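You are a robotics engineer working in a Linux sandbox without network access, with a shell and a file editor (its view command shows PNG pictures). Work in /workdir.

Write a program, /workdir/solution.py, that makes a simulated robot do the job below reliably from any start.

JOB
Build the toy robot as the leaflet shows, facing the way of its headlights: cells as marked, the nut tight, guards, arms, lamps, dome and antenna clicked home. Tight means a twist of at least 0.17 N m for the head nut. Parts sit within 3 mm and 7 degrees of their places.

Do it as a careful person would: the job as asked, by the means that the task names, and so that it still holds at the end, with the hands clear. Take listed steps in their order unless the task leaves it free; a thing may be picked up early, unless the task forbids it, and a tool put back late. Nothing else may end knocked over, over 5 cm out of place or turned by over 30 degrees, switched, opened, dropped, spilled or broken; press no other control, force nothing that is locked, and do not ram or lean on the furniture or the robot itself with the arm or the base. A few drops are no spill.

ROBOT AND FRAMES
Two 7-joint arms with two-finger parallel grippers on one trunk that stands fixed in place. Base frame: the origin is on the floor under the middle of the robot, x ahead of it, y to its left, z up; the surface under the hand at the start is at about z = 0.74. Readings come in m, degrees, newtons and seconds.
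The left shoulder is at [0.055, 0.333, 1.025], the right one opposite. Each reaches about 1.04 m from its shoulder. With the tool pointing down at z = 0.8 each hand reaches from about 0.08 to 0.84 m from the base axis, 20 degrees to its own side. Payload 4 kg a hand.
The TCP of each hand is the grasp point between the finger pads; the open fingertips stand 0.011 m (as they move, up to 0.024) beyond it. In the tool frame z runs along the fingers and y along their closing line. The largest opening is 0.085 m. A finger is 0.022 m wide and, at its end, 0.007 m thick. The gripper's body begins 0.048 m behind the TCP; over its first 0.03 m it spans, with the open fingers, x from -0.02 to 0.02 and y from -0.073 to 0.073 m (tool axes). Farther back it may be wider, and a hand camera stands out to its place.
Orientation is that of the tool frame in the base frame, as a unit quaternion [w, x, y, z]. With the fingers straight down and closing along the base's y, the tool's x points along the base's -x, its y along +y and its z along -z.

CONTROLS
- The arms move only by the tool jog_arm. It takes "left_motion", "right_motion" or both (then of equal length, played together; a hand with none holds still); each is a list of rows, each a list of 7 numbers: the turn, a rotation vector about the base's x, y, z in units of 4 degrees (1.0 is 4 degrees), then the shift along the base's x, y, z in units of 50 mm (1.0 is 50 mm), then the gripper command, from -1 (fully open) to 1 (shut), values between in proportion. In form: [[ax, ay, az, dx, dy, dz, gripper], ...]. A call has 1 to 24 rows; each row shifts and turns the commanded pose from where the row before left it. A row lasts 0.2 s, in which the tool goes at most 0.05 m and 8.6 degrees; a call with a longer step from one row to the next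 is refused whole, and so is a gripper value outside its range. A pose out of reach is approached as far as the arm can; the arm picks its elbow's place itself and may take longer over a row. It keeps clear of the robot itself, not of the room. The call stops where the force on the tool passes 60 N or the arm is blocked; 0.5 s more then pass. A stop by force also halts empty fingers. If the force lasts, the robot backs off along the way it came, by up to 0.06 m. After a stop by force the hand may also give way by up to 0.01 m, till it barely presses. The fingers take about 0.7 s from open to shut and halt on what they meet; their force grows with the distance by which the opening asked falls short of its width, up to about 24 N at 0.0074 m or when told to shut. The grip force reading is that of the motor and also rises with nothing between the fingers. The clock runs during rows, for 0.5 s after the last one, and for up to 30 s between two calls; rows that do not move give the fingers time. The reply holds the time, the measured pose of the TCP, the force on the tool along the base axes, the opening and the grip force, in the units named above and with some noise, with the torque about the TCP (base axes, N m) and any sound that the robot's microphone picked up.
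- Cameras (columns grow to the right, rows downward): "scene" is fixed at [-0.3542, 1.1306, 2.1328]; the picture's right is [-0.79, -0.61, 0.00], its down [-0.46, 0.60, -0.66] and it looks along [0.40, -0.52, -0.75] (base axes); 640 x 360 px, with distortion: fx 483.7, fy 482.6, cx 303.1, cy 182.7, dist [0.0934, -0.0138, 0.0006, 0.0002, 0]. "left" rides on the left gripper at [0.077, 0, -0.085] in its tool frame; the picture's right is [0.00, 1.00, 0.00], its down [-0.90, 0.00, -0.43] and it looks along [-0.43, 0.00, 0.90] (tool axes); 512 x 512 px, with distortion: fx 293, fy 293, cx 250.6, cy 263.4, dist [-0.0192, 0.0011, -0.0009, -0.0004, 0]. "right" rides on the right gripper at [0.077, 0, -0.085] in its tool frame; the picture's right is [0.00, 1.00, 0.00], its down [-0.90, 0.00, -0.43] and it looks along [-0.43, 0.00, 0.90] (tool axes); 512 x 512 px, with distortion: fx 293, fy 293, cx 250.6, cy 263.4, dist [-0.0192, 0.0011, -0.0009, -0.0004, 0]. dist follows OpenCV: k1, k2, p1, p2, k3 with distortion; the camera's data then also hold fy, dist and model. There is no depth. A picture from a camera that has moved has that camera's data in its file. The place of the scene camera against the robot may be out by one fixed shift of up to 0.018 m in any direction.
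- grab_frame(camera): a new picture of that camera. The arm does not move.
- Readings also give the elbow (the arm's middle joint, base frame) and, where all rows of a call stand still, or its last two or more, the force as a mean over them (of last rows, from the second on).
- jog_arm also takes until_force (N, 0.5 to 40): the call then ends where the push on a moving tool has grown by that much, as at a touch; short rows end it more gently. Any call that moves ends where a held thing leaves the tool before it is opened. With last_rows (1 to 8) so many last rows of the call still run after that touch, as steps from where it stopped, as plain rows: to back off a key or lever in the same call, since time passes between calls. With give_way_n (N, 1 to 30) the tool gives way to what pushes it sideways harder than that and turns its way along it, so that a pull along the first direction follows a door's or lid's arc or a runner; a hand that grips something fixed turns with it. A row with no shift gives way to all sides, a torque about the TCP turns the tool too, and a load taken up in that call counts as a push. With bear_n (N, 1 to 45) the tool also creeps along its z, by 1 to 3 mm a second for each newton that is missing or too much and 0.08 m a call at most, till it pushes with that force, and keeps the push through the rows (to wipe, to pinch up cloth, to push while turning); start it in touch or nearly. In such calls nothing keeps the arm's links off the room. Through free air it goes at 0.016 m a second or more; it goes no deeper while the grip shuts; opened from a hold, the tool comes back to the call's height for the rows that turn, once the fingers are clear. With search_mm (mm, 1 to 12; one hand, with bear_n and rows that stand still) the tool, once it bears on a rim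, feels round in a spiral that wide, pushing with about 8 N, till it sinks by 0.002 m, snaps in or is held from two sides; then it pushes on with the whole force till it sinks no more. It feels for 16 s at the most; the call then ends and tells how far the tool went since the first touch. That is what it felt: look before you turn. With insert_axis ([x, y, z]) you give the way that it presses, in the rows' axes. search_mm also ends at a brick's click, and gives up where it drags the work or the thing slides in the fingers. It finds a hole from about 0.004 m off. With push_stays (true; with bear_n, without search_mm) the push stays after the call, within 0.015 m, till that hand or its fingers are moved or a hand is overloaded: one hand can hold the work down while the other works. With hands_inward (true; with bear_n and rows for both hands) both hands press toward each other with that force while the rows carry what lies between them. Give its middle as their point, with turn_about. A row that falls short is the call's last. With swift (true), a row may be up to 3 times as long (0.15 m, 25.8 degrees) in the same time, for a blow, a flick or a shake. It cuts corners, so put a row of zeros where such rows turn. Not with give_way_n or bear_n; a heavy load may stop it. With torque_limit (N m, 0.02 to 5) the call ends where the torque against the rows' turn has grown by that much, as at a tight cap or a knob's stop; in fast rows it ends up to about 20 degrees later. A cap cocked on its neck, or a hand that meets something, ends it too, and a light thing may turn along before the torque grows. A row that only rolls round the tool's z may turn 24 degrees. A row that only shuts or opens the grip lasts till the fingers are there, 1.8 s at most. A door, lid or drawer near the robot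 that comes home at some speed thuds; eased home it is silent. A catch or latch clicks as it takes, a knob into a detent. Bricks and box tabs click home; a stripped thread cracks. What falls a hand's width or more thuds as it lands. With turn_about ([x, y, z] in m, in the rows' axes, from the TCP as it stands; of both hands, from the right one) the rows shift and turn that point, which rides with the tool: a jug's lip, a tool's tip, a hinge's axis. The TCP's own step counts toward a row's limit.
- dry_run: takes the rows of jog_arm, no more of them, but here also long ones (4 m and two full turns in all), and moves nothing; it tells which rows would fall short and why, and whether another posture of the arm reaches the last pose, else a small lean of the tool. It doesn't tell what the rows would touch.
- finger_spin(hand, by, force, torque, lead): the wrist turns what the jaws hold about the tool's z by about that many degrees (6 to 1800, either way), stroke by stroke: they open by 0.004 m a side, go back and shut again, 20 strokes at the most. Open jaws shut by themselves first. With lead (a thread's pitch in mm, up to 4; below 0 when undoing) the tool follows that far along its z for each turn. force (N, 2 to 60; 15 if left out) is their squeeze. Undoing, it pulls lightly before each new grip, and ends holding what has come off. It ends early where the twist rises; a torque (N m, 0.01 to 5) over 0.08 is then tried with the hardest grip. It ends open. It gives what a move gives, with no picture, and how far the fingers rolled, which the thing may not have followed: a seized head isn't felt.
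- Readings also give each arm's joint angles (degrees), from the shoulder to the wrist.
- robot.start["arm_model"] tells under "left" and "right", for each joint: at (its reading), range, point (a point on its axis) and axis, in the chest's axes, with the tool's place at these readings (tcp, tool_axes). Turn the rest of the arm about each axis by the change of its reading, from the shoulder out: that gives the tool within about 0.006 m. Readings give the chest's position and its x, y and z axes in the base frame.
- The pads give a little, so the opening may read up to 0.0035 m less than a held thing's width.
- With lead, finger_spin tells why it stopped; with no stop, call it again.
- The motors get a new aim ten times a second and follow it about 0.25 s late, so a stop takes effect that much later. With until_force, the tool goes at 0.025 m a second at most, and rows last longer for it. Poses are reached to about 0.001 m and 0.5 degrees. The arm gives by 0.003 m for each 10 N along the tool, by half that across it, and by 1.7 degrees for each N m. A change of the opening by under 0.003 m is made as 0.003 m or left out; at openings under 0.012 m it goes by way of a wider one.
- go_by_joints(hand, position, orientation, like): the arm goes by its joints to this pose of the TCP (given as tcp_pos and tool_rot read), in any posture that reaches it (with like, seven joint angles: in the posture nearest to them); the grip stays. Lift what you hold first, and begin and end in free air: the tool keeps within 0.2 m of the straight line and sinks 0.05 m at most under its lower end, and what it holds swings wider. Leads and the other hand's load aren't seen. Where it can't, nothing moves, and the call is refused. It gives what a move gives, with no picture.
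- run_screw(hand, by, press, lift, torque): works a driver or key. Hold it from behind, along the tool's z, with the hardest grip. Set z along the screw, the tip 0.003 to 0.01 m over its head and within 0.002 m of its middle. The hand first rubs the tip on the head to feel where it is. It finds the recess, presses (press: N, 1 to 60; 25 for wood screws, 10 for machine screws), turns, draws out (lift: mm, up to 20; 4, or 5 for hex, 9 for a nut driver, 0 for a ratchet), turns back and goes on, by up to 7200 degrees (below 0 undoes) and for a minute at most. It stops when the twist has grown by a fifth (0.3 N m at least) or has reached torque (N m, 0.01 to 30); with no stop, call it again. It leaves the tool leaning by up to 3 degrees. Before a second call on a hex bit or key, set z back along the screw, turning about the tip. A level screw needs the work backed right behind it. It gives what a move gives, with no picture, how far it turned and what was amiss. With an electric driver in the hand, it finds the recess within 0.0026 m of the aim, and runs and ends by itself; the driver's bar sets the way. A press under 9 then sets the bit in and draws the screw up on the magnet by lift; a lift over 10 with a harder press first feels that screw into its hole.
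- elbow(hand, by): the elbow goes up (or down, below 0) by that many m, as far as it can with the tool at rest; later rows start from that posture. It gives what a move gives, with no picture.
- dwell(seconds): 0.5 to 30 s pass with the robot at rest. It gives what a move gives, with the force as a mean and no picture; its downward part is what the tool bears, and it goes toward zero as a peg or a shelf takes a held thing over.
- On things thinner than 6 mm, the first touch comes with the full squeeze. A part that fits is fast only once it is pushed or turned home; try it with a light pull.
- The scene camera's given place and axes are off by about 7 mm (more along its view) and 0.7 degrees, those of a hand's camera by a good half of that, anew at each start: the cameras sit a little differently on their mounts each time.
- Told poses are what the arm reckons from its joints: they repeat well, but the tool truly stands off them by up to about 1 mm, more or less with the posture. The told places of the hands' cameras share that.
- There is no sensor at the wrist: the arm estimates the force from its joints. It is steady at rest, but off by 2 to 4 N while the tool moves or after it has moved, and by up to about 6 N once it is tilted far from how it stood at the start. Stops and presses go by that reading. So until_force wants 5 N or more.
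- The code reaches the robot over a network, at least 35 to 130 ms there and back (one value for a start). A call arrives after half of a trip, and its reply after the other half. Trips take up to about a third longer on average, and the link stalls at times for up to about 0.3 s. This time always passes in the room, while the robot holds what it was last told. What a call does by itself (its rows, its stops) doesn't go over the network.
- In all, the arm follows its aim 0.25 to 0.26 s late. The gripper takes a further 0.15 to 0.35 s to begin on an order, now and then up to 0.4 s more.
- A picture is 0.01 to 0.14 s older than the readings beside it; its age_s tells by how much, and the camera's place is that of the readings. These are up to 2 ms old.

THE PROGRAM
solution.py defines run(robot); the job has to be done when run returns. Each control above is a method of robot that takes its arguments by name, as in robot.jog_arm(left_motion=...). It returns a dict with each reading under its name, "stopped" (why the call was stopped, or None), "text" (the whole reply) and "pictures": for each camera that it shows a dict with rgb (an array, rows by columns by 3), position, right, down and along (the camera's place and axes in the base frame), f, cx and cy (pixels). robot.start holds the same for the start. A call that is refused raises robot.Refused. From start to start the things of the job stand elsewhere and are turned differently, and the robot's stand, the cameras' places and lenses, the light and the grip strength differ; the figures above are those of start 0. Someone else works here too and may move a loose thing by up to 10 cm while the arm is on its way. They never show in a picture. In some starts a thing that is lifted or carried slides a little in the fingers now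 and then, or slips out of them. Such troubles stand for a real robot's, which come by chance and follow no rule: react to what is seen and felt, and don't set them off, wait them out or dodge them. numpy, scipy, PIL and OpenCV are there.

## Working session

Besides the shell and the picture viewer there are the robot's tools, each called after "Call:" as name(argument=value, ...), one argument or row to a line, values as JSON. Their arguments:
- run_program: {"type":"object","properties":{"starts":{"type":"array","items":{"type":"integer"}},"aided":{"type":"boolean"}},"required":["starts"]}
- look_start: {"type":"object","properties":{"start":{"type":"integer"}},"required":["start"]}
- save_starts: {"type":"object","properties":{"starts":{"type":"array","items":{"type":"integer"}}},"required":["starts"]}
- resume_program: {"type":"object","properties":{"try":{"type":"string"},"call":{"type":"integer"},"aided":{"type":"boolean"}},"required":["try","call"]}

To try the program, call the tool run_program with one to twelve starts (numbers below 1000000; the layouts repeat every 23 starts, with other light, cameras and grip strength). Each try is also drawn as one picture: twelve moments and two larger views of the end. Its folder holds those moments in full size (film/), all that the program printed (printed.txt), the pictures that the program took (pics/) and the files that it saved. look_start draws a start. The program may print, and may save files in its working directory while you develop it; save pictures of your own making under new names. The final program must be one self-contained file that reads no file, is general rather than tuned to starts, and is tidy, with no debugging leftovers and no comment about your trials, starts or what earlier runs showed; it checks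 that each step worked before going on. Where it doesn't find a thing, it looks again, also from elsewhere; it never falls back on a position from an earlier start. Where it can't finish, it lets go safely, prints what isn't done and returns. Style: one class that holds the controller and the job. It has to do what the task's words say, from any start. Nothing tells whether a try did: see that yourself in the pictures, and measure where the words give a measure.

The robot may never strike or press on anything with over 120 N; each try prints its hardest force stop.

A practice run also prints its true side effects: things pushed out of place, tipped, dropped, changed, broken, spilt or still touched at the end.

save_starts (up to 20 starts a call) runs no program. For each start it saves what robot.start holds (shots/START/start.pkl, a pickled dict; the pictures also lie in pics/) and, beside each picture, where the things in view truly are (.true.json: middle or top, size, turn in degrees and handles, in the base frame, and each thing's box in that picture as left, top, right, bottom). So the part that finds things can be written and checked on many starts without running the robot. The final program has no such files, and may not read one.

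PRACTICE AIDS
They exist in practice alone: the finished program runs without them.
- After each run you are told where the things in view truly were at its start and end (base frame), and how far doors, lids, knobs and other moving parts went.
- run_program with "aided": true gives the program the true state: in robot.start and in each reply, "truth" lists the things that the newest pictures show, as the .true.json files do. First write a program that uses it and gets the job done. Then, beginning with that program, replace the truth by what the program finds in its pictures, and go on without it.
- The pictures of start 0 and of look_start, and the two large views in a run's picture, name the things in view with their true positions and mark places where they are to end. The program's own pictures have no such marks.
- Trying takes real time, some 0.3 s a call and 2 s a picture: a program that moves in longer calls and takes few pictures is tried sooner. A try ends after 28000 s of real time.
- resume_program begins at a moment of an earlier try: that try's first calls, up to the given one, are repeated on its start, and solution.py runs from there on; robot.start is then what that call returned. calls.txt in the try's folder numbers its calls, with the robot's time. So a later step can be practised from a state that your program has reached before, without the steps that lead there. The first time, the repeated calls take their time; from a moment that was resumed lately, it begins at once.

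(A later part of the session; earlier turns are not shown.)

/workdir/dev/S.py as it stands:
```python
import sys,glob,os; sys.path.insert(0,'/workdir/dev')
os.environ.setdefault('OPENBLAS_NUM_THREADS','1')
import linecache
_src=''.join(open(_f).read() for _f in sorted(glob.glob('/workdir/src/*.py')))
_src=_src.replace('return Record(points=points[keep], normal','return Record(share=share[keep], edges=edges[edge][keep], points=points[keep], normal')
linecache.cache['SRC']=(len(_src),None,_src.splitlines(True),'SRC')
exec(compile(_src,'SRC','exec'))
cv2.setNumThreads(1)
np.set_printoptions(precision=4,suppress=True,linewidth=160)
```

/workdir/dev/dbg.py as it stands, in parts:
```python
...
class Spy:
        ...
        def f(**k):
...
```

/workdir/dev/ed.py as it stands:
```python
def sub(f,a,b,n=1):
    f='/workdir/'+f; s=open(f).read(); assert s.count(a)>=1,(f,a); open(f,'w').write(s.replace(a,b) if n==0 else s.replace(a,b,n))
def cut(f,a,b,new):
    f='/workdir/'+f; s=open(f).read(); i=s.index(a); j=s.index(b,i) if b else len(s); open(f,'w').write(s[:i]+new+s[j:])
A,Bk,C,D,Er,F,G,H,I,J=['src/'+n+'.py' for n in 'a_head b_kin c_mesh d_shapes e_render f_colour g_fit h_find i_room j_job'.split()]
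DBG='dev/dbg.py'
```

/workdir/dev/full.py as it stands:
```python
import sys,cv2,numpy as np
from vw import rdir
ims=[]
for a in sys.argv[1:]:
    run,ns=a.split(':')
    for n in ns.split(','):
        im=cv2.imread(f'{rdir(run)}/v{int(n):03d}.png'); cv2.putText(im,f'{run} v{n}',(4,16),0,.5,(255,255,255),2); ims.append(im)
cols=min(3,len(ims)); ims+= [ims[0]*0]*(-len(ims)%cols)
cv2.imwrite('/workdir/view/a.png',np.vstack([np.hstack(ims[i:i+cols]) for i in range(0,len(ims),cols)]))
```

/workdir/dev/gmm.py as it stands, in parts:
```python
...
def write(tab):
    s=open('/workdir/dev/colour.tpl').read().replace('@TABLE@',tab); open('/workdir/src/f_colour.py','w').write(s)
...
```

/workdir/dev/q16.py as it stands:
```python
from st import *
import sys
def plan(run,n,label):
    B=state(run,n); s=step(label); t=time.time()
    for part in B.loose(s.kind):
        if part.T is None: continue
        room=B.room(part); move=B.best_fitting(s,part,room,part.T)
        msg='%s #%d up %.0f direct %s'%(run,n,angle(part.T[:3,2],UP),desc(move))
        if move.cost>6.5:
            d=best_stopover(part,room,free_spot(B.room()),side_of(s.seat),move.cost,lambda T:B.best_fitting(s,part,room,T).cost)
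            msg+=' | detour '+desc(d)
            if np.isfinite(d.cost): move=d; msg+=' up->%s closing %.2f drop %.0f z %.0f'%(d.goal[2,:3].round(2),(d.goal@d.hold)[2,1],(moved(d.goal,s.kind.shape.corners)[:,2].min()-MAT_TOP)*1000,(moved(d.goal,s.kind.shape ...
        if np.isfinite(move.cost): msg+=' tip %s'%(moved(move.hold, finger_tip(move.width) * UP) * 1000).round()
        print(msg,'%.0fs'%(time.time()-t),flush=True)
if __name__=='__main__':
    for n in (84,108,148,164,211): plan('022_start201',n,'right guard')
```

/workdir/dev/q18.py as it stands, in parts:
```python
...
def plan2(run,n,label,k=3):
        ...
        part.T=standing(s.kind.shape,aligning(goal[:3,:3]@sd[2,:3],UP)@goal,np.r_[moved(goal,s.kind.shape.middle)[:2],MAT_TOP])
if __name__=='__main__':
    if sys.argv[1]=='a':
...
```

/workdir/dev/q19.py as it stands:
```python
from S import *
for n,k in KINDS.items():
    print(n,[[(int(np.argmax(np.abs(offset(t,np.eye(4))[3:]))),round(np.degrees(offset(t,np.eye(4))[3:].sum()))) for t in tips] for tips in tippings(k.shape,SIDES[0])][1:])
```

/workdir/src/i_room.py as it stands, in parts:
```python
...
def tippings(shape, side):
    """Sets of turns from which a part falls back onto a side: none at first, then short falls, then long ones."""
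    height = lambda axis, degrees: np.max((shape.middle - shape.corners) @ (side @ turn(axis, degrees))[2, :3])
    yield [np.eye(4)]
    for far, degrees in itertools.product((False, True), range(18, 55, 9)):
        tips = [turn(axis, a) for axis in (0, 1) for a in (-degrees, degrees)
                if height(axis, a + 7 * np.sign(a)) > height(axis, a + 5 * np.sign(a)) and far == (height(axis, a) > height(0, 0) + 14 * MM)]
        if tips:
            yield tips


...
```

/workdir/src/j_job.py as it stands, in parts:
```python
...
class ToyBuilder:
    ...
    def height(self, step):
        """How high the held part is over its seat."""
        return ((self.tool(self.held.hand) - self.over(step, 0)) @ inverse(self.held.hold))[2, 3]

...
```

```bash
cd /workdir; cat src/c_mesh.py src/e_render.py src/g_fit.py
```

```text
# ---------------------------------------------------------------- shapes (drawn in mm)

MATERIALS = ("other", "mat", "wood", "blue", "navy", "red", "green", "orange", "gold", "grey",
             "black", "cream", "steel", "brass", "glass", "hole", "hand")
MATERIAL = {name: i for i, name in enumerate(MATERIALS)}


def circle(radius, count=24):
    a = np.linspace(0, 2 * np.pi, count, endpoint=False)
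    return radius * (1 + 3.3 / count ** 2) * np.c_[np.cos(a), np.sin(a)]


def oblong(half_x, half_y, radius=0.0, count=5):
    """A rectangle, with rounded corners if a radius is given."""
    points = []
    for k, (sx, sy) in enumerate(((1, 1), (-1, 1), (-1, -1), (1, -1))):
        for a in np.radians(90 * k + np.linspace(0, 90, count if radius else 1)):
            points.append((sx * (half_x - radius) + radius * np.cos(a), sy * (half_y - radius) + radius * np.sin(a)))
    return np.array(points)


def resampled(outline, angles):
    """Where rays from the origin cross a convex outline."""
    side = np.roll(outline, -1, axis=0) - outline
    normal = np.c_[side[:, 1], -side[:, 0]]
    rays = np.c_[np.cos(angles), np.sin(angles)]
    return rays / np.max(rays @ (normal / np.sum(normal * outline, axis=1, keepdims=True)).T, axis=1, keepdims=True)


def skin(loops, material, capped=True):
    """A surface over a sequence of loops with equally many points."""
    rows, count = len(loops), len(loops[0])
    points = np.concatenate(loops)
    a = np.arange((rows - 1) * count)
    b = a - a % count + (a + 1) % count
    faces = [np.c_[a, b, b + count], np.c_[a, b + count, a + count]]
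    if capped:
        fan = np.arange(1, count - 1)
        faces += [np.c_[0 * fan, fan + 1, fan], np.c_[0 * fan, fan, fan + 1] + (rows - 1) * count]
    else:
        faces = [f % ((rows - 1) * count) for f in faces]
    return [(points, np.concatenate(faces), MATERIAL[material])]


def stack(material, *levels, hollow=False):
    """A solid through (outline, height) levels; a hollow one closes on its first level."""
    outlines = [o for o, _ in levels]
    if len({len(o) for o in outlines}) > 1:
        angles = np.concatenate([np.arctan2(o[:, 1], o[:, 0]) for o in outlines])
        angles = np.unique(np.round(angles % (2 * np.pi), 6))
        outlines = [resampled(o, angles) for o in outlines]
    loops = [np.c_[o, np.full(len(o), z)] for o, (_, z) in zip(outlines, levels)]
    return skin(loops + loops[:hollow], material, capped=not hollow)


def prism(material, outline, bottom, top):
    return stack(material, (outline, bottom), (outline, top))


def block(material, xs, ys, zs):
    return prism(material, oblong(np.ptp(xs) / 2, np.ptp(ys) / 2) + (np.mean(xs), np.mean(ys)), *zs)


def turned(material, *profile, hollow=False, count=24):
    """A solid of revolution through (radius, height) points."""
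    return stack(material, *[(circle(r, count), z) for r, z in profile], hollow=hollow)


def cap(radius, bottom, height, steps=5):
    """The profile of half an ellipsoid."""
    return [(radius * np.cos(a), bottom + height * np.sin(a)) for a in np.linspace(0, 1.5, steps + 1)]


def placed(T, pieces):
    return [(moved(T, points), faces, material) for points, faces, material in pieces]


def mirrored(pieces):
    """The pieces and their mirror images across the x-z plane."""
    return pieces + [(points * (1, -1, 1), faces[:, ::-1], material) for points, faces, material in pieces]


def mesh(pieces, spacing=2.5):
    """Triangles, edges and surface points of the pieces, in metres."""
    starts = np.cumsum([0] + [len(p[0]) for p in pieces])
    points = np.concatenate([p[0] for p in pieces]) * MM
    faces = np.concatenate([p[1] + s for p, s in zip(pieces, starts)])
    materials = np.concatenate([np.full(len(p[1]), p[2]) for p in pieces])
    a, b, c = points[faces].transpose(1, 0, 2)
    normals = unit(np.cross(b - a, c - a) / MM ** 2)
    ends = np.sort(np.stack([faces, np.roll(faces, -1, axis=1)], axis=2).reshape(-1, 2), axis=1)
    order = np.lexsort(ends.T)
    edges, beside = ends[order[::2]], (order // 3).reshape(-1, 2)
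    bend = angle(normals[beside[:, 0]], normals[beside[:, 1]])
    rng = np.random.default_rng(0)
    area = np.linalg.norm(np.cross(b - a, c - a), axis=1) / 2
    which = rng.choice(len(faces), int(6 * area.sum() / (spacing * MM) ** 2), p=area / area.sum())
    inner = np.einsum("nk,nkj->nj", rng.dirichlet((1, 1, 1), len(which)), points[faces[which]])
    rims = points[edges[bend > 40]]
    rims = (rims[:, :1] + np.linspace(0, 1, 24)[:, None] * (rims[:, 1:] - rims[:, :1])).reshape(-1, 3)
    cloud = np.concatenate([rims, inner])
    cloud = cloud[np.unique(np.round(cloud / (spacing * MM)), axis=0, return_index=True)[1]]
    corners = points[np.unique(faces)]
    centre = (corners.min(0) + corners.max(0)) / 2
    return Record(points=points, faces=faces, materials=materials, normals=normals, cloud=cloud,
                  edges=edges[bend > 1], beside=beside[bend > 1], sharp=bend[bend > 1] > 33,
                  corners=corners, middle=inner.mean(0), centre=centre, radius=np.linalg.norm(corners - centre, axis=1).max())



def joined(bodies):
    """One shape made of several, each at its pose."""
    gather = lambda piece: np.concatenate([piece(k, shape, T) for k, (shape, T) in enumerate(bodies)])
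    first_point, first_face = (np.cumsum([0] + [len(getattr(s, name)) for s, _ in bodies]) for name in ("points", "faces"))
    corners = gather(lambda k, s, T: moved(T, s.corners))
    centre = (corners.min(0) + corners.max(0)) / 2
    return Record(points=gather(lambda k, s, T: moved(T, s.points)), faces=gather(lambda k, s, T: s.faces + first_point[k]),
                  materials=gather(lambda k, s, T: s.materials), normals=gather(lambda k, s, T: s.normals @ T[:3, :3].T),
                  cloud=gather(lambda k, s, T: moved(T, s.cloud)), edges=gather(lambda k, s, T: s.edges + first_point[k]),
                  beside=gather(lambda k, s, T: s.beside + first_face[k]), sharp=gather(lambda k, s, T: s.sharp),
                  corners=corners, middle=moved(bodies[0][1], bodies[0][0].middle), centre=centre,
                  radius=np.linalg.norm(corners - centre, axis=1).max())

# ---------------------------------------------------------------- drawing shapes into a view

def project(view, points):
    """Pixels and depths of world points."""
    local = (np.asarray(points) - view.camera[:3, 3]) @ view.camera[:3, :3]
    return view.focal * local[..., :2] / np.maximum(local[..., 2:], 1e-3) + view.centre, local[..., 2]


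def rays(view, pixels):
    flat = (np.asarray(pixels, float) - view.centre) / view.focal
    return unit(np.concatenate([flat, np.ones(flat.shape[:-1] + (1,))], axis=-1) @ view.camera[:3, :3].T)


def at_height(view, pixels, z):
    d = rays(view, pixels)
    return view.camera[:3, 3] + d * (z - view.camera[2, 3]) / np.minimum(d[..., 2:], -1e-3)


def window(view, shape, T, margin):
    """The pixel box (left, top, right, bottom) round a shape, or None if it is out of view."""
    pixels, depth = project(view, moved(T, shape.corners))
    pixels = pixels[depth > 0.02]
    if not len(pixels):
        return None
    size = view.image.shape[1::-1]
    low = np.clip(np.floor(pixels.min(0) - margin), 0, size).astype(int)
    high = np.clip(np.ceil(pixels.max(0) + margin), 0, size).astype(int)
    return None if np.any(high - low <= margin) else np.r_[low, high]


def spans(first, last):
    """For ranges of integers: the range that each member belongs to, and the member."""
    count = np.maximum(last - first + 1, 0)
    owner = np.repeat(np.arange(len(count)), count)
    return owner, np.arange(len(owner)) - np.repeat(np.cumsum(count) - count - first, count)


def render(view, bodies, box, step=1):
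    """The nearest face at every step-th pixel of the box; face -1 stands for nothing."""
    corners = np.concatenate([moved(T, s.points)[s.faces] for s, T in bodies])
    normals = np.concatenate([s.normals @ T[:3, :3].T for s, T in bodies])
    levels = np.sum(normals * corners[:, 0], axis=1)
    pixels, depth = project(view, corners)
    pixels = (pixels - box[:2]) / step
    width, height = (box[2:] - box[:2] + step - 1) // step
    clearance = normals @ view.camera[:3, 3] - levels
    keep = np.flatnonzero((clearance > 1e-6) & (depth.min(1) > 0.012) & (pixels[..., 0].max(1) >= 0)
                          & (pixels[..., 0].min(1) <= width))
    tri = pixels[keep]
    tri = np.take_along_axis(tri, np.argsort(tri[..., 1], axis=1)[..., None], axis=1)
    face, row = spans(np.ceil(np.maximum(tri[:, 0, 1], 0)).astype(int),
                      np.floor(np.minimum(tri[:, 2, 1], height - 1)).astype(int))
    (x0, y0), (x1, y1), (x2, y2) = tri[face].transpose(1, 2, 0)
    long = x0 + (x2 - x0) * (row - y0) / (y2 - y0 + 1e-9)
    short = np.where(row < y1, x0 + (x1 - x0) * (row - y0) / (y1 - y0 + 1e-9),
                     x1 + (x2 - x1) * (row - y1) / (y2 - y1 + 1e-9))
    line, column = spans(np.ceil(np.clip(np.minimum(long, short), 0, width)).astype(int),
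                         np.floor(np.clip(np.maximum(long, short), -1, width - 1)).astype(int))
    face = keep[face]
    slope = -(normals[face] @ view.camera[:3, :3]) / clearance[face, None]
    start = (slope[:, 0] * (box[0] - view.centre[0]) / view.focal[0]
             + slope[:, 1] * (box[1] + step * row - view.centre[1]) / view.focal[1] + slope[:, 2])
    nearness = start[line] + (slope[:, 0] * step / view.focal[0])[line] * column
    keys = np.full(width * height, -1)
    np.maximum.at(keys, (row * width)[line] + column, (nearness * 1e6).astype(np.int64) << 20 | face[line])
    return Record(face=np.where(keys < 0, -1, keys & 0xFFFFF).reshape(height, width), box=box, step=step,
                  normals=np.r_[normals, [UP]], levels=np.r_[levels, -10.0],
                  materials=np.concatenate([s.materials for s, _ in bodies] + [[MATERIAL["other"]]]),
                  body=np.concatenate([np.full(len(s.faces), k) for k, (s, _) in enumerate(bodies)] + [[-1]]))


def outline(view, shape, T, others, spacing=2.5):
    """Points on the visible edges of a shape, with the materials to their two sides."""
    box = window(view, shape, T, 5)
    if box is None:
        return None
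    eye = moved(inverse(T), view.camera[:3, 3])
    facing = np.sum(shape.normals * (eye - shape.points[shape.faces[:, 0]]), axis=1)[shape.beside] > 0
    edges = shape.edges[(facing[:, 0] != facing[:, 1]) | (shape.sharp & facing[:, 0])]
    ends, depth = project(view, moved(T, shape.points[edges]))
    along = ends[:, 1] - ends[:, 0]
    length = np.minimum(np.linalg.norm(along, axis=1), 900) * (depth.min(1) > 0.02) / spacing
    reached = np.r_[0, np.cumsum(length)]
    edge, tick = spans(np.ceil(reached[:-1]).astype(int), np.ceil(reached[1:]).astype(int) - 1)
    share = ((tick - reached[edge]) / length[edge])[:, None]
    points = (1 - share) * shape.points[edges[edge, 0]] + share * shape.points[edges[edge, 1]]
    world = moved(T, points)
    normal = unit(along[edge])[:, ::-1] * (1, -1)
    probes = project(view, world)[0][:, None] + np.array([-1.3, 1.3, -3.0, 3.0])[:, None] * normal[:, None]
    probes = np.round(probes).astype(int) - box[:2]
    inside = np.all((probes >= 0) & (probes < box[2:] - box[:2]), axis=(1, 2))
    drawn = render(view, [(shape, T)] + others, box)
    face = drawn.face[tuple(np.clip(probes, 0, box[2:] - box[:2] - 1)[..., ::-1].transpose(2, 0, 1))]
    normals, materials, body = drawn.normals[face], drawn.materials[face], drawn.body[face]
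    above = np.sum(normals * world[:, None], axis=2) - drawn.levels[face]
    reach = 0.8 * MM + 2.5 * np.linalg.norm(world - view.camera[:3, 3], axis=1, keepdims=True) / view.focal[0]
    own = (np.abs(above) < reach) & (body == 0)
    crease = own[:, 0] & own[:, 1] & (materials[:, 0] == materials[:, 1])
    keep = inside & own[:, :2].any(1) & np.all(above[:, :2] > -reach, axis=1)
    keep &= np.all(materials != MATERIAL["hand"], axis=1)
    keep &= ~crease | (np.sum(normals[:, 0] * normals[:, 1], axis=1) < 0.86)
    plain = np.all((materials[:, :2] == materials[:, 2:]) & (np.sum(normals[:, :2] * normals[:, 2:], axis=2) > 0.8), axis=1)
    return Record(points=points[keep], normal=normal[keep], materials=materials[keep, :2], plain=plain[keep],
                  spacing=spacing) if keep.sum() > 3 else None



# ---------------------------------------------------------------- fitting shapes to edges

PLAY = np.array([1, 1, 1, 2, 2, 2])  # a camera's shift (m) and turn (rad) for each metre of its slack


def bystanders(view, shape, T, bodies):
    """Those of the bodies, and the fingers, that may hide a shape or lie right behind it."""
    eye = view.camera[:3, 3]
    centre = moved(T, shape.centre) - eye
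    spread = lambda radius, to: np.degrees(np.arcsin(min(1.0, radius / np.linalg.norm(to))))
    near = []
    for other, place in list(bodies) + [(view.fingers, view.tool)]:
        to = moved(place, other.centre) - eye
        if other is not shape or place is not T:
            if angle(centre, to) < spread(shape.radius, centre) + spread(other.radius, to):
                near.append((other, place))
    return near


def edge_places(view, edge, pixels, reach):
    """Where the picture has an edge across from each outline point, and how far to trust it."""
    steps = np.arange(-reach - 2.5, reach + 2.6, 0.5)
    along = edge.normal[:, ::-1] * (1, -1)
    grid = pixels[:, None] + steps[:, None] * edge.normal[:, None]
    profile = sum(cv2.remap(view.image, (grid + k * along[:, None]).astype(np.float32), None, cv2.INTER_CUBIC,
                            borderMode=cv2.BORDER_REPLICATE).astype(np.float32) for k in (-1, 0, 1)) / 3
    slope = np.linalg.norm(profile[:, 6:-2] - profile[:, 2:-6], axis=2) / 2
    low, here, high = slope[:, :-2], slope[:, 1:-1], slope[:, 2:]
    first, second = (colour_index(view, side) for side in (profile[:, :-10], profile[:, 10:]))
    a, b = edge.materials[:, :1], edge.materials[:, 1:]
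    suits = COLOUR_FITS[first, a] * COLOUR_FITS[second, b]
    suits = suits * np.where(a == b, 0.5, 1 - 0.8 * np.maximum(COLOUR_FITS[first, b] * (b > 0), COLOUR_FITS[second, a] * (a > 0)))
    merit = (here >= low) & (here >= high)
    merit = merit * here ** 2 / (here ** 2 + 36) * (0.05 + suits)
    rows = np.arange(len(pixels))
    best = rows, np.argmax(merit * here ** 0.25 * np.exp(-0.5 * (steps[5:-5] / reach) ** 2), axis=1)
    shifts = steps[5:-5][best[1]] + 0.25 * (low - high)[best] / np.minimum((low - 2 * here + high)[best], -1e-6)
    return pixels + np.clip(shifts, -reach - 1, reach + 1)[:, None] * edge.normal, np.minimum(1.0, 2.5 * merit[best])


def sighting(view, shape, T, bodies, reach):
    """The outline of a shape in a view, matched to the picture's edges."""
    size = view.focal[0] * shape.radius / np.linalg.norm(moved(T, shape.centre) - view.camera[:3, 3])
    edge = outline(view, shape, T, bystanders(view, shape, T, bodies), np.clip(size / 25, 1.2, 3.5))
    if edge is not None:
        edge.found, edge.trust = edge_places(view, edge, project(view, moved(T, edge.points))[0], reach)
    return edge


def misses(view, edge, T):
    """By how many pixels the picture's edges lie off an outline, and how that changes with the pose of the shape,
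    with the play of the camera, and with a swelling of the shape."""
    world = moved(T, edge.points)
    pixels, depth = project(view, world)
    slope = np.c_[edge.normal * view.focal, -np.sum(edge.normal * (pixels - view.centre), axis=1)]
    slope = slope / depth[:, None] @ view.camera[:3, :3].T
    camera = np.c_[slope, np.cross(world - view.camera[:3, 3], slope)] * view.slack * PLAY
    swelling = 0.2 * np.diff(np.int8(edge.materials == 0), axis=1)
    miss = np.sum((edge.found - pixels) * edge.normal, axis=1) - swelling[:, 0] * view.play[6]
    return miss, np.c_[slope, np.cross(world - T[:3, 3], slope), camera, swelling]


def evidence(view, edge, T, reach):
    """Normal equations for nudging T, and the change of the view's play that goes with a nudge."""
    miss, J = misses(view, edge, T)
    weight = edge.trust * np.where(edge.plain, 1.0, 0.4) / (1 + (miss / (0.2 + 0.3 * reach)) ** 2) ** 2
    weight = weight / (0.4 ** 2 * (1 + weight.sum() / 120))
    H, b = J.T @ (J * weight[:, None]), J.T @ (weight * miss)
    coupled = np.linalg.solve(H[6:, 6:] + np.eye(7), np.c_[H[6:, :6], b[6:] - view.play])
    return H[:6, :6] - H[:6, 6:] @ coupled[:, :6], b[:6] - H[:6, 6:] @ coupled[:, 6], coupled


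def support(view, edge, T):
    """The log odds that the picture shows an outline; how many of its points show, and how many should."""
    miss = misses(view, edge, T)[0]
    crease = edge.materials[:, 0] == edge.materials[:, 1]
    faint = np.where(crease | ~edge.plain, 0.6, 0.2)
    odds = np.log(faint + (1 - faint) * edge.trust * 5 * np.exp(-0.5 * (miss / 0.6) ** 2))
    weight = np.where(crease, 0.3, 1.0)
    return (odds.sum() * edge.spacing / 2.5 - view.play @ view.play / 2,
            weight @ (np.minimum(1, 2 * edge.trust) * (np.abs(miss) < 1.2)), weight.sum())


def certainty(metres, degrees, frame=None, lever=np.zeros(3)):
    """The information matrix of spreads along, and about, the axes of a frame at the end of a lever."""
    spread = np.r_[np.broadcast_to(metres, 3), np.radians(np.broadcast_to(degrees, 3))]
    carried = np.eye(6)
    carried[:3, 3:] = np.cross(np.eye(3), lever).T
    carried = carried if frame is None else np.kron(np.eye(2), frame[:3, :3].T) @ carried
    return carried.T @ np.diag(spread ** -2.0) @ carried


def fit(shape, guess, prior, views, bodies, reaches=(5, 3, 2, 1.5), start=None):
    """The pose near the guess that suits the views, with their support and the share of its outline that they match.
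    It comes with copies of the views whose cameras have taken up their slack."""
    T, views = guess if start is None else start, [Record(**vars(view)) for view in views]
    for reach in reaches:
        edges = [(view, edge) for view in views if (edge := sighting(view, shape, T, bodies, reach)) is not None]
        for _ in range(3):
            terms = [evidence(view, edge, T, reach) for view, edge in edges]
            H = prior + sum(term[0] for term in terms)
            step = np.linalg.solve(H, prior @ offset(guess, T) + sum(term[1] for term in terms))
            T = nudged(T, step)
            for (view, _), (_, _, coupled) in zip(edges, terms):
                change = coupled @ np.r_[-step, 1]
                view.play, view.camera = view.play + change, nudged(view.camera, -change[:6] * view.slack * PLAY)
    odds, shown, seen = sum((np.array(support(view, edge, T)) for view, edge in edges), np.zeros(3))
    return Record(T=T, information=H, views=views, support=odds, seen=seen, match=shown / max(seen, 1))


def calibrate(views, landmarks, reaches):
    """Corrects the views and the landmarks: for each hand, its camera's mount and the bias of its readings."""
    hands = {hand: 12 * i for i, hand in enumerate(HANDS)}
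    first = 12 * len(HANDS)
    prior = linalg.block_diag(*[certainty(4 * MM, 0.6), certainty(0.6 * MM, 1e-3)] * len(HANDS), *[m.prior for m in landmarks])
    guesses = [mark.T for mark in landmarks]
    mounts = {view.hand: inverse(view.tool) @ view.camera for view in views}
    biases = {view.hand: nudged(np.eye(4), offset(view.tool, view.told)) for view in views}
    for reach in reaches:
        bodies = [(mark.shape, mark.T) for mark in landmarks]
        pairs = [(view, k, sighting(view, *body, bodies, reach)) for view in views for k, body in enumerate(bodies)]
        pairs += [(view, None, sighting(view, view.fingers, view.tool, [], reach)) for view in views]
        for _ in range(3):
            H, b = prior, prior @ np.concatenate(
                [np.r_[offset(MOUNT, mounts[hand]), offset(np.eye(4), biases[hand])] for hand in HANDS]
                + [offset(guess, mark.T) for guess, mark in zip(guesses, landmarks)])
            for view, k, edge in pairs:
                if edge is None:
                    continue
                T = view.tool if k is None else landmarks[k].T
                more_H, more_b, _ = evidence(view, edge, T, reach)
                link, carried = np.zeros((6, len(b))), np.eye(6)
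                carried[:3, 3:] = np.cross(T[:3, 3] - view.camera[:3, 3], np.eye(3))
                link[:, hands[view.hand]:][:, :6] = -carried @ np.kron(np.eye(2), view.tool[:3, :3])
                if k is not None:
                    link[:3, hands[view.hand] + 6:][:, :3] = -np.eye(3)
                    link[:, first + 6 * k:][:, :6] = np.eye(6)
                H, b = H + link.T @ more_H @ link, b + link.T @ more_b
            steps = iter(np.linalg.solve(H, b).reshape(-1, 6))
            for hand in HANDS:
                mounts[hand], biases[hand] = nudged(mounts[hand], next(steps)), nudged(biases[hand], next(steps))
            for mark in landmarks:
                mark.T = nudged(mark.T, next(steps))
            for view in views:
                view.tool = shift(biases[view.hand][:3, 3]) @ view.told
                view.camera = view.tool @ mounts[view.hand]
    return mounts, {hand: bias[:3, 3] for hand, bias in biases.items()}
```

```bash
cd /workdir; cut -c1-170 src/f_colour.py; grep -n "\.box\|\.step\b" src/*.py dev/dbg.py dev/vw.py dev/full.py
```

```text
# ---------------------------------------------------------------- colours

# Each material's shades against the mat: share; mean brightness, blueness, redness; their spread (Cholesky).
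SHADES = {
    "mat": [(100, -0.2, -0.3, 0, 18, 0.2, 2, -0.3, 0, 1.8)],
    "wood": [(100, 0.7, -17, 14, 19, 0.7, 2.6, -1.4, -1, 2.5)],
    "blue": [(4, -115, 48, -11, 30, -3, 16, 3, -7, 6),
             (5, -78, 53, -27, 23, -0.1, 6.6, 0, -2.3, 3),
             (26, -75, 47, -23, 26, -0.1, 8.9, 0.6, -4.6, 3.3),
             (69, -3, 58, -27, 21, -1.9, 7.9, 1.3, -5, 2.3)],
    "navy": [(10, -148, 48, -3, 23, 6, 17, -2, -3, 6),
             (53, -46, 78, -25, 24, 3.8, 6.9, -1.2, -3.3, 2.7),
             (47, -21, 71, -21, 24, -5.9, 9.1, 2.7, -3.7, 2.3)],
    "red": [(3, -143, -4, 128, 23, -0.4, 4, 7.4, -5, 13),
            (4, -145, -12, 80, 25, 0, 6, 4, -3, 16),
            (7, -90, -14, 102, 27, 2.1, 3.8, -3.1, -4.3, 13),
            (54, -52, -7.1, 112, 21, 1.9, 3.8, -3.8, -7.3, 8.4),
            (39, -20, 6.1, 68, 21, 2.7, 3.8, -11, -11, 9.8)],
    "green": [(4, -165, -75, -75, 25, -6, 14, -7, 15, 8),
              (6, -135, -60, -56, 27, -3, 9, -5, 4, 9),
              (63, -58, -68, -91, 21, 1.7, 5, -1.7, 5, 6.5),
              (37, -32, -50, -77, 25, 12, 11, 11, 11, 3.6)],
    "orange": [(4, -115, -50, 78, 22, -3, 7, 0, -3, 6),
               (23, -53, -51, 59, 33, 1.9, 8.2, -1.6, -5.2, 3.4),
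               (77, -43, -70, 70, 24, -2.8, 6.3, -0.4, -2.1, 3)],
    "gold": [(3, -105, -75, 35, 24, -4, 9, -2, 2, 8),
             (32, -52, -60, 22, 30, 4.3, 13, -2.6, -3.1, 3),
             (37, -42, -87, 25, 29, -3.3, 8.3, -3, -0.9, 3.5),
             (31, 27, -56, -2.1, 15, 1.8, 10, -0.8, -1.8, 5.1),
             (8, 40, -22, 4, 9, 4, 6, -2, 0, 3)],
    "grey": [(6, -108, -2, 2, 34, 2, 6.5, -1, -2.3, 3),
             (20, -47, 7.7, -2.6, 24, 1.5, 4.4, -0.4, -1.4, 2.4),
             (80, 14, 17, -6.9, 24, 0.9, 2.3, -0.4, -0.4, 1.8)],
    "black": [(4, -200, -10, 10, 20, -3, 10, 1, -1, 8),
              (17, -147, -6.2, 5.1, 29, 2.2, 6.4, -1, -1.5, 3.8),
              (83, -90, 9.6, -2.4, 29, 3, 3.6, -1.6, -0.6, 2.6)],
    "cream": [(8, -85, -13, 12, 38, 1, 8, -1, -1, 5),
              (18, -13, -2.6, 2.2, 23, -0.3, 3.6, -0.3, -1.4, 2.5),
              (82, 29, 10, -4.3, 22, 1.9, 3.1, -1, -0.8, 1.9)],
    "steel": [(14, -130, -3, 4, 30, 4, 6, -2, -1.5, 3.3),
              (44, -40, -1.6, 3.5, 21, 1.9, 6, -0.8, -3.6, 3.1),
              (56, -17, 14, -5.1, 20, 1.3, 3.5, -0.6, -1.3, 2.2)],
    "brass": [(7, -140, -56, 42, 21, -5, 8, -2, 0, 6),
              (16, -80, -79, 37, 21, -0.1, 7.9, -1, -0.1, 7.4),
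              (56, -24, -63, 20, 38, 4.4, 6.4, -5.1, -2, 3.2),
              (29, 33, -38, -3.3, 19, 7.2, 12, -4.7, -5.1, 5.2)],
    "glass": [(100, -4.3, -10, 0.1, 22, 1.5, 3.3, -1.2, -0.9, 2.1)],
    "hole": [(100, -200, -20, 15, 17, -7, 15, 0, 0, 35)],
}
TONE_LOW, TONE_STEP, TONE_COUNT = np.array([-230, -130, -120]), np.array([12, 2.5, 2.5]), (28, 100, 108)


def colour_tables():
    """For every tone and material: how well the two agree, and the log odds against the bare bench."""
    tone = TONE_LOW + TONE_STEP * (np.indices(TONE_COUNT).reshape(3, -1).T + 0.5)
    density = np.full((len(tone), len(MATERIALS)), 2e-8, np.float32)
    for name, shades in SHADES.items():
        for share, *numbers in shades:
            spread = np.zeros((3, 3))
            spread[np.tril_indices(3)] = numbers[3:]
            far = np.sum(((tone - numbers[:3]) @ np.linalg.inv(spread).T) ** 2, axis=1)
            density[:, MATERIAL[name]] += share / 1400 / np.linalg.det(spread) * (1 + far / 8) ** -5.5
    fits = density / (density + 0.15 * density.max(1, keepdims=True) + 1e-7)
    fits[:, MATERIAL["other"]] = 1
    fits[:, MATERIAL["cream"]] = fits[:, [MATERIAL["cream"], MATERIAL["mat"]]].max(1)  # in shadow it looks like the mat
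    bench = 0.6 * density[:, [MATERIAL["mat"]]] + 0.4 * density[:, [MATERIAL["wood"]]]
    return fits, np.clip(np.log(density / (bench + 0.03 * density.max(1, keepdims=True) + 1e-7)), -3, 3)


COLOUR_FITS, COLOUR_ODDS = colour_tables()


def colour_index(view, colours):
    """Rows of the colour tables for colours from a view."""
    r, g, b = np.moveaxis(colours * (128 / view.white).astype(np.float32), -1, 0)
    total = r + g + b + 45
    tone = (100 * np.log(total / 429), 300 * (b - g) / total, 300 * (r - g) / total)
    return np.ravel_multi_index([((t - low) / step).astype(int) for t, low, step in zip(tone, TONE_LOW, TONE_STEP)],
                                TONE_COUNT, mode="clip")


def whiteness(views):
    """The colour of the mat in a camera's views."""
    pixels = np.mgrid[4:508:6, 4:316:6].reshape(2, -1).T
    colours = []
    for view in views:
        x, y, _ = at_height(view, pixels, MAT_TOP).T
        colours.append(view.image[pixels[:, 1], pixels[:, 0]][(x > 0.2) & (x < 0.75) & (np.abs(y - 0.1) < 0.55)])
    colours = np.concatenate(colours) + 1.0
    tints = np.log(colours[:, ::2] / colours[:, 1:2])
    tint = np.array([0.145, -0.29])
    for width in (0.07, 0.05, 0.03, 0.03):
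        weight = np.exp(-0.5 * np.sum(((tints - tint) / width) ** 2, axis=1)) * (colours[:, 1] > 60)
        tint = weight @ tints / weight.sum()
    return np.exp([tint[0], 0, tint[1]]) * (weight @ colours[:, 1] / weight.sum())
```

```bash
cd /workdir/dev; cat > e18.py <<'E'
from ed import *
sub(Er,".reshape(height, width), box=box, step=step,\n",".reshape(height, width),\n")
E
python e18.py; cat > build.py <<'E'
import glob,sys,re
def source(upto='z'):
    s=''.join(open(f).read() for f in sorted(glob.glob('/workdir/src/*.py')) if f.split('/')[-1][0]<=upto)
    s=re.sub(r'\n+(\n# -{20,})',r'\n\n\1',s)
    return re.sub(r'\n{4,}','\n\n\n',s)
if __name__=='__main__':
    s=source()
    if len(sys.argv)>1: s+='\n\n'+open(sys.argv[1]).read()
    open('/workdir/solution.py','w').write(s)
E
python build.py; grep -n -B3 -A2 "^# -----" ../solution.py | cut -c1-100 | head -70; python lint.py | tail -8; python build.py dbg.py; rm -rf ../old/src_024; cp -r ../src ../old/src_024; df -h /workdir | tail -1
```

```text
18-TABLE_TOP, MAT_TOP = 0.740, 0.748
19-
20-
21:# ---------------------------------------------------------------- rigid poses (4 x 4, metres)
22-
23-def unit(v):
--
110-    return [nudged(A, share * offset(B, A)) for share in eased(max(distance / stride, degrees / 
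111-
112-
113:# ---------------------------------------------------------------- the arms' kinematics
114-
115-SIDE = {"left": 1.0, "right": -1.0}
--
209-    return forward(hand, first + np.outer(np.interp(eased(rows[-1]) * rows[-1], rows, shares), l
210-
211-
212:# ---------------------------------------------------------------- shapes (drawn in mm)
213-
214-MATERIALS = ("other", "mat", "wood", "blue", "navy", "red", "green", "orange", "gold", "grey",
--
514-LEAFLET_FOOT = mesh(block("other", (-10, 210), (-232, 232), (0, 9)), 12)
515-
516-
517:# ---------------------------------------------------------------- drawing shapes into a view
518-
519-def project(view, points):
--
620-                  spacing=spacing) if keep.sum() > 3 else None
621-
622-
623:# ---------------------------------------------------------------- colours
624-
625-# Each material's shades against the mat: share; mean brightness, blueness, redness; their sprea
--
717-    return np.exp([tint[0], 0, tint[1]]) * (weight @ colours[:, 1] / weight.sum())
718-
719-
720:# ---------------------------------------------------------------- fitting shapes to edges
721-
722-PLAY = np.array([1, 1, 1, 2, 2, 2])  # a camera's shift (m) and turn (rad) for each metre of its
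--
866-    return mounts, {hand: bias[:3, 3] for hand, bias in biases.items()}
867-
868-
869:# ---------------------------------------------------------------- finding things on the bench
870-
871-SIDES = [np.eye(4), turn(0, 90), turn(0, -90), turn(1, 90), turn(1, -90), turn(0, 180)]
--
1208-    return best
1209-
1210-
1211:# ---------------------------------------------------------------- room for the arms
1212-
1213-RELIEF_STEP, RELIEF_LOW, RELIEF_SIZE = 1.5 * MM, np.array([-0.05, -0.8]), (760, 1150)
--
1386-    return tools, np.where(unobstructed(room, hand_points(0.085), tools), reach_cost(room, hand
1387-
1388-
1389:# ---------------------------------------------------------------- ways to hold a part
1390-
1391-def pinch(axis, width, spans, cost=0.0, middle=0.0):
--
1630-    return min(ways, key=lambda way: np.clip(rises(way), 0, 0.01).sum())
1631-
1632-
1633:# ---------------------------------------------------------------- the leaflet's steps
1634-
1635-def fitting(label, name, parent, place, depth, proud=2.5, click=0, slide=0, drop=0, gate=(0, 0)
--
unused local rest in lambda
unused local view in hand_over
unused globals ['kind_of', 'run']
classes ['ToyBuilder']
unused method __init__
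fields never read []
self attrs never set []
longest line 145 lines 2417
/dev/vda        252G  7.2G   74G   9% /
```

```bash
cd /workdir/dev; cat > q20.py <<'E'
from q18 import *
import re
cases=[]
for f in sorted(glob.glob('/workdir/runs/022_*/log.txt')+glob.glob('/workdir/runs/020_*/log.txt')):
    cur=None
    for l in open(f):
        m=re.match(r'== (.*?)  #(\d+)',l)
        if m: cur=(f.split('/')[-2],int(m.group(2)),m.group(1))
        if 'SET DOWN' in l and cur and 'arm' not in cur[2] and 'guard' not in cur[2]: cases.append(cur); cur=None
for c in cases[int(sys.argv[1])::2]:
    print(c[2],end=' '); plan2(*c,k=1); print(end='',flush=True)
E
timeout 560 ./py q20.py 0 > o1.txt 2>&1 & timeout 560 ./py q20.py 1 > o2.txt 2>&1; wait; cat o1.txt o2.txt | cut -c1-200
```

```text
[ 0.0255 -0.0001  0.0098] [0.     0.0001 0.0051]
backpack 020_start165 #312 up [0. 0. 1.] direct inf | detour 3.3l 9/8 w29 up->[0. 0. 1.] closing 0.00 drop 0 z 25 tip [ 5.  1. 19.] 10s
red lamp 020_start165 #889 up [0. 1. 0.] direct inf | detour 8.5r 0/0 w19 up->[-0.  1.  0.] closing 0.00 drop 0 z 7 tip [-4. -5. 10.] 19s
right claw 020_start166 #694 up [0.1 0.5 0.9] direct inf | detour 4.9l 10/17 w45 up->[0. 0. 1.] closing -0.00 drop 0 z 6 tip [14. -2.  7.] 4s
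panel 020_start167 #494 up [-0.5 -0.4  0.7] direct 2.7r 27/25 w52 tip [ 5.  0. 11.] 1s
backpack green lamp 020_start171 #701 up [0. 1. 0.] direct inf | detour 7.2l 0/72 w14 up->[0.31 0.   0.95] closing 0.00 drop 7 z 16 tip [-3.  0. 16.] 6s
red lamp 020_start173 #786 up [-0.  1.  0.] direct inf | detour 6.0l 26/45 w14 up->[-0.31  0.    0.95] closing 0.00 drop 7 z 16 tip [-0.  0.  2.] 5s
nut 020_start175 #485 up [-0.  1. -0.] direct inf | detour 4.7r 10/62 w25 up->[0.31 0.   0.95] closing 0.00 drop 3 z 15 tip [-3.  0.  8.] 8s
nut nut 020_start177 #532 up [-0.  1. -0.] direct inf | detour 5.2l 27/63 w25 up->[0. 0. 1.] closing 0.00 drop 0 z 9 tip [-5.  0. 13.] 2s
red lamp 020_start177 #843 up [0. 1. 0.] direct inf | detour 10.5l 9/8 w14 up->[-1. -0.  0.] closing -0.00 drop 0 z 7 tip [3. 0. 2.] 18s
red lamp 020_start179 #728 up [0. 1. 0.] direct inf | detour 6.4r 26/45 w14 up->[-0.31  0.    0.95] closing 0.00 drop 3 z 12 tip [0. 0. 6.] 6s
right claw red lamp 022_start173 #726 up [0. 1. 0.] direct inf | detour 7.7l 26/62 w14 up->[0. 0. 1.] closing 0.00 drop 7 z 14 tip [-0.  0.  6.] 2s
nut 022_start175 #471 up [-0.  1. -0.] direct inf | detour 4.4r 10/62 w25 up->[0.31 0.   0.95] closing 0.00 drop 3 z 15 tip [-4.  0. 10.] 8s
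nut 022_start184 #429 up [ 0. -0.  1.] direct inf | detour 2.7r 17/18 w25 up->[0. 0. 1.] closing 0.00 drop 0 z 9 tip [6. 0. 6.] 1s
antenna 022_start184 #859 up [-0.  0.  1.] direct 2.7l 27/28 w14 tip [ 1.  0. 22.] 0s
right claw 022_start186 #812 up [0.3 0.1 0.9] direct inf | detour 4.7l 4/17 w18 up->[0. 0. 1.] closing 0.00 drop 0 z 6 tip [-6.  0.  6.] 1s
red lamp green lamp 022_start187 #873 up [-0.  1.  0.] direct inf | detour 5.4r 8/62 w14 up->[0.31 0.   0.95] closing 0.00 drop 0 z 9 tip [-3.  0. 14.] 6s
green lamp 022_start192 #720 up [ 0.  1. -0.] direct inf | detour 7.3r 45/44 w14 up->[0. 0. 1.] closing 0.00 drop 7 z 14 tip [3. 0. 3.] 1s
red lamp 022_start195 #853 up [-0. -0.  1.] direct 2.8l 9/9 w14 tip [-6.  0.  4.] 0s
red lamp 022_start197 #767 up [0. 1. 0.] direct inf | detour 5.2r 6/62 w14 up->[0.31 0.   0.95] closing 0.00 drop 7 z 16 tip [-4.  0.  5.] 5s
red lamp 022_start201 #934 up [-0.  1.  0.] direct inf | detour 7.2l 35/53 w14 up->[0. 0. 1.] closing 0.00 drop 7 z 14 tip [0. 0. 4.] 1s
green lamp 022_start204 #712 up [-0.  1.  0.] direct inf | detour 7.6r 9/72 w14 up->[0.45 0.   0.89] closing 0.00 drop 7 z 17 tip [-3.  0.  9.] 10s
[ 0.0255 -0.0001  0.0098] [0.     0.0001 0.0051]
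green lamp 020_start165 #826 up [-0.  1. -0.] direct 7.0l 63/26 w14 | detour 8.2l 45/44 w14 up->[0. 0. 1.] closing 0.00 drop 7 z 14 tip [3. 0. 3.] 1s
nut 020_start166 #438 up [-0. -0.  1.] direct inf | detour 2.5r 10/8 w25 up->[0. 0. 1.] closing 0.00 drop 0 z 9 tip [3. 0. 5.] 0s
backpack 020_start167 #359 up [-1.  0.  0.] direct inf | detour 6.5r 9/8 w36 up->[-1.  0.  0.] closing 0.00 drop 0 z 11 tip [ 3. -0. 18.] 84s
backpack 020_start168 #313 up [-0.  1.  0.] direct inf | detour 6.3r 0/71 w29 up->[0.   0.31 0.95] closing 0.00 drop 0 z 29 tip [ 4. -9. 46.] 45s
nut 020_start171 #446 up [ 0.  1. -0.] direct inf | detour 6.4r 0/62 w25 up->[0.45 0.   0.89] closing 0.00 drop 0 z 12 tip [-5.  0. 23.] 15s
left cell 020_start173 #164 up [0.3 1.  0. ] direct 3.2l 37/52 w50 tip [-6. -1.  0.] 1s
left cell 020_start175 #184 up [0.5 0.9 0. ] direct 9.6l 37/22 w50 | detour 3.3l 37/7 w50 up->[-0.  1.  0.] closing -0.00 drop 0 z 13 tip [ 3. -5.  0.] 5s
nut left cell 020_start177 #225 up [-0.3  1.  -0. ] direct 6.6l 15/45 w50 | detour 2.9l 30/0 w50 up->[-0.  1.  0.] closing -0.00 drop 0 z 13 tip [ 2. -6.  0.] 4s
green lamp 020_start177 #783 up [-0.  1.  0.] direct inf | detour 8.8r 35/53 w14 up->[0. 0. 1.] closing 0.00 drop 7 z 14 tip [0. 0. 4.] 1s
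backpack 020_start179 #294 up [-0.1  1.   0. ] direct inf | detour 4.3r 35/53 w29 up->[0. 0. 1.] closing 0.00 drop 0 z 25 tip [ 5. -5. 22.] 7s
neck ring 020_start182 #444 up [ 0.1 -0.   1. ] direct 1.3r 4/0 w33 tip [0. 0. 3.] 0s
left cell 022_start173 #174 up [ 0.7  0.7 -0. ] direct 2.4r 30/30 w50 tip [ 0.  1. -0.] 0s
left cell 022_start175 #194 up [0.5 0.9 0. ] direct 9.5l 37/22 w50 | detour 3.2l 37/7 w50 up->[-0.  1.  0.] closing -0.00 drop 0 z 13 tip [ 3. -5.  0.] 5s
red lamp 022_start175 #743 up [-0.1  1.   0. ] direct inf | detour 7.2r 25/62 w14 up->[0. 0. 1.] closing 0.00 drop 3 z 10 tip [-2.  0.  9.] 1s
green lamp 022_start184 #700 up [0. 1. 0.] direct 7.0l 61/27 w14 | detour 6.6l 25/62 w14 up->[0. 0. 1.] closing 0.00 drop 7 z 14 tip [-2.  0.  5.] 1s
left claw 022_start186 #749 up [-0. -0.  1.] direct inf | detour 4.0r 0/0 w18 up->[0. 0. 1.] closing 0.00 drop 0 z 6 tip [-3. -0.  3.] 2s
022_start186 #749 up [0.3 0.1 0.9] direct inf | detour 4.8l 4/17 w18 up->[0. 0. 1.] closing 0.00 drop 0 z 6 tip [-6.  0.  6.] 1s
green lamp right claw 022_start187 #812 up [0. 0. 1.] direct inf | detour 6.4l 25/26 w45 up->[0. 0. 1.] closing 0.00 drop 0 z 6 tip [14. -1.  8.] 3s
right claw 022_start192 #658 up [0. 0. 1.] direct inf | detour 4.7r 3/0 w45 up->[0. 0. 1.] closing 0.00 drop 0 z 6 tip [14.  0.  6.] 3s
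nut 022_start195 #506 up [-0.  1. -0.] direct inf | detour 4.4l 29/62 w25 up->[0. 0. 1.] closing 0.00 drop 3 z 12 tip [-4.  0. 11.] 1s
green lamp 022_start197 #702 up [-1.  0.  0.] direct inf | detour 5.2r 8/45 w14 up->[-0.59  0.    0.81] closing 0.00 drop 7 z 17 tip [3. 0. 1.] 12s
right claw 022_start201 #834 up [ 0.2 -0.2  1. ] direct 7.2r 14/18 w18 | detour 4.4r 11/8 w45 up->[0. 0. 1.] closing 0.00 drop 0 z 6 tip [14.  0.  5.] 2s
antenna 022_start203 #909 up [-0. -0.  1.] direct 3.4r 9/7 w10 tip [-1.  0. 81.] 0s
red lamp 022_start204 #781 up [-0.  1.  0.] direct inf | detour 6.2r 8/62 w14 up->[0.31 0.   0.95] closing 0.00 drop 7 z 16 tip [-2.  0.  4.] 5s
```

```bash
cd /workdir/dev; cat > e19.py <<'E'
from ed import *
sub(I,"if height(axis, a + 7 * np.sign(a)) > height(axis, a + 5 * np.sign(a)) and far","if height(axis, a + 9 * np.sign(a)) > height(axis, a + 7 * np.sign(a)) and far")
E
python e19.py; ./py q19.py | grep -E "^(arm|guard|green|backpack|dome)"; ./py -c "
from q18 import *
plan2('022_start197',702,'green lamp')"; python build.py dbg.py; rm -rf ../old/src_024; cp -r ../src ../old/src_024
```

```text
guard [[(0, -18), (0, 18)], [(0, -27), (0, 27)], [(0, -36), (0, 36)], [(0, -45), (0, 45)], [(0, -54), (0, 54)], [(1, -18), (1, 18)], [(1, -27), (1, 27)], [(1, -36), (1, 36)], [(1, -45), (1, 45)], [(1, -54), (1, 54)]]
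arm [[(0, -18), (0, 18), (1, -18), (1, 18)], [(0, -27), (0, 27)], [(0, -36), (0, 36)], [(1, -27), (1, 27)], [(1, -36), (1, 36)], [(1, -45), (1, 45)], [(1, -54), (1, 54)]]
dome [[(0, -18), (0, 18), (1, -18), (1, 18)], [(0, -27), (0, 27), (1, -27), (1, 27)], [(0, -36), (0, 36), (1, -36), (1, 36)]]
backpack [[(0, -18), (0, 18), (1, -18)], [(0, -27), (0, 27), (1, -27)]]
green lamp [[(0, -18), (0, 18), (1, -18), (1, 18)], [(0, -27), (0, 27), (1, -27), (1, 27)], [(0, -36), (0, 36), (1, -36), (1, 36)]]
[ 0.0255 -0.0001  0.0098] [0.     0.0001 0.0051]
022_start197 #702 up [-1.  0.  0.] direct inf | detour 5.2r 8/45 w14 up->[-0.59  0.    0.81] closing 0.00 drop 7 z 17 tip [3. 0. 1.] 12s
022_start197 #702 up [0. 0. 1.] direct 2.1l 0/0 w14 tip [-4.  0.  3.] 0s
```

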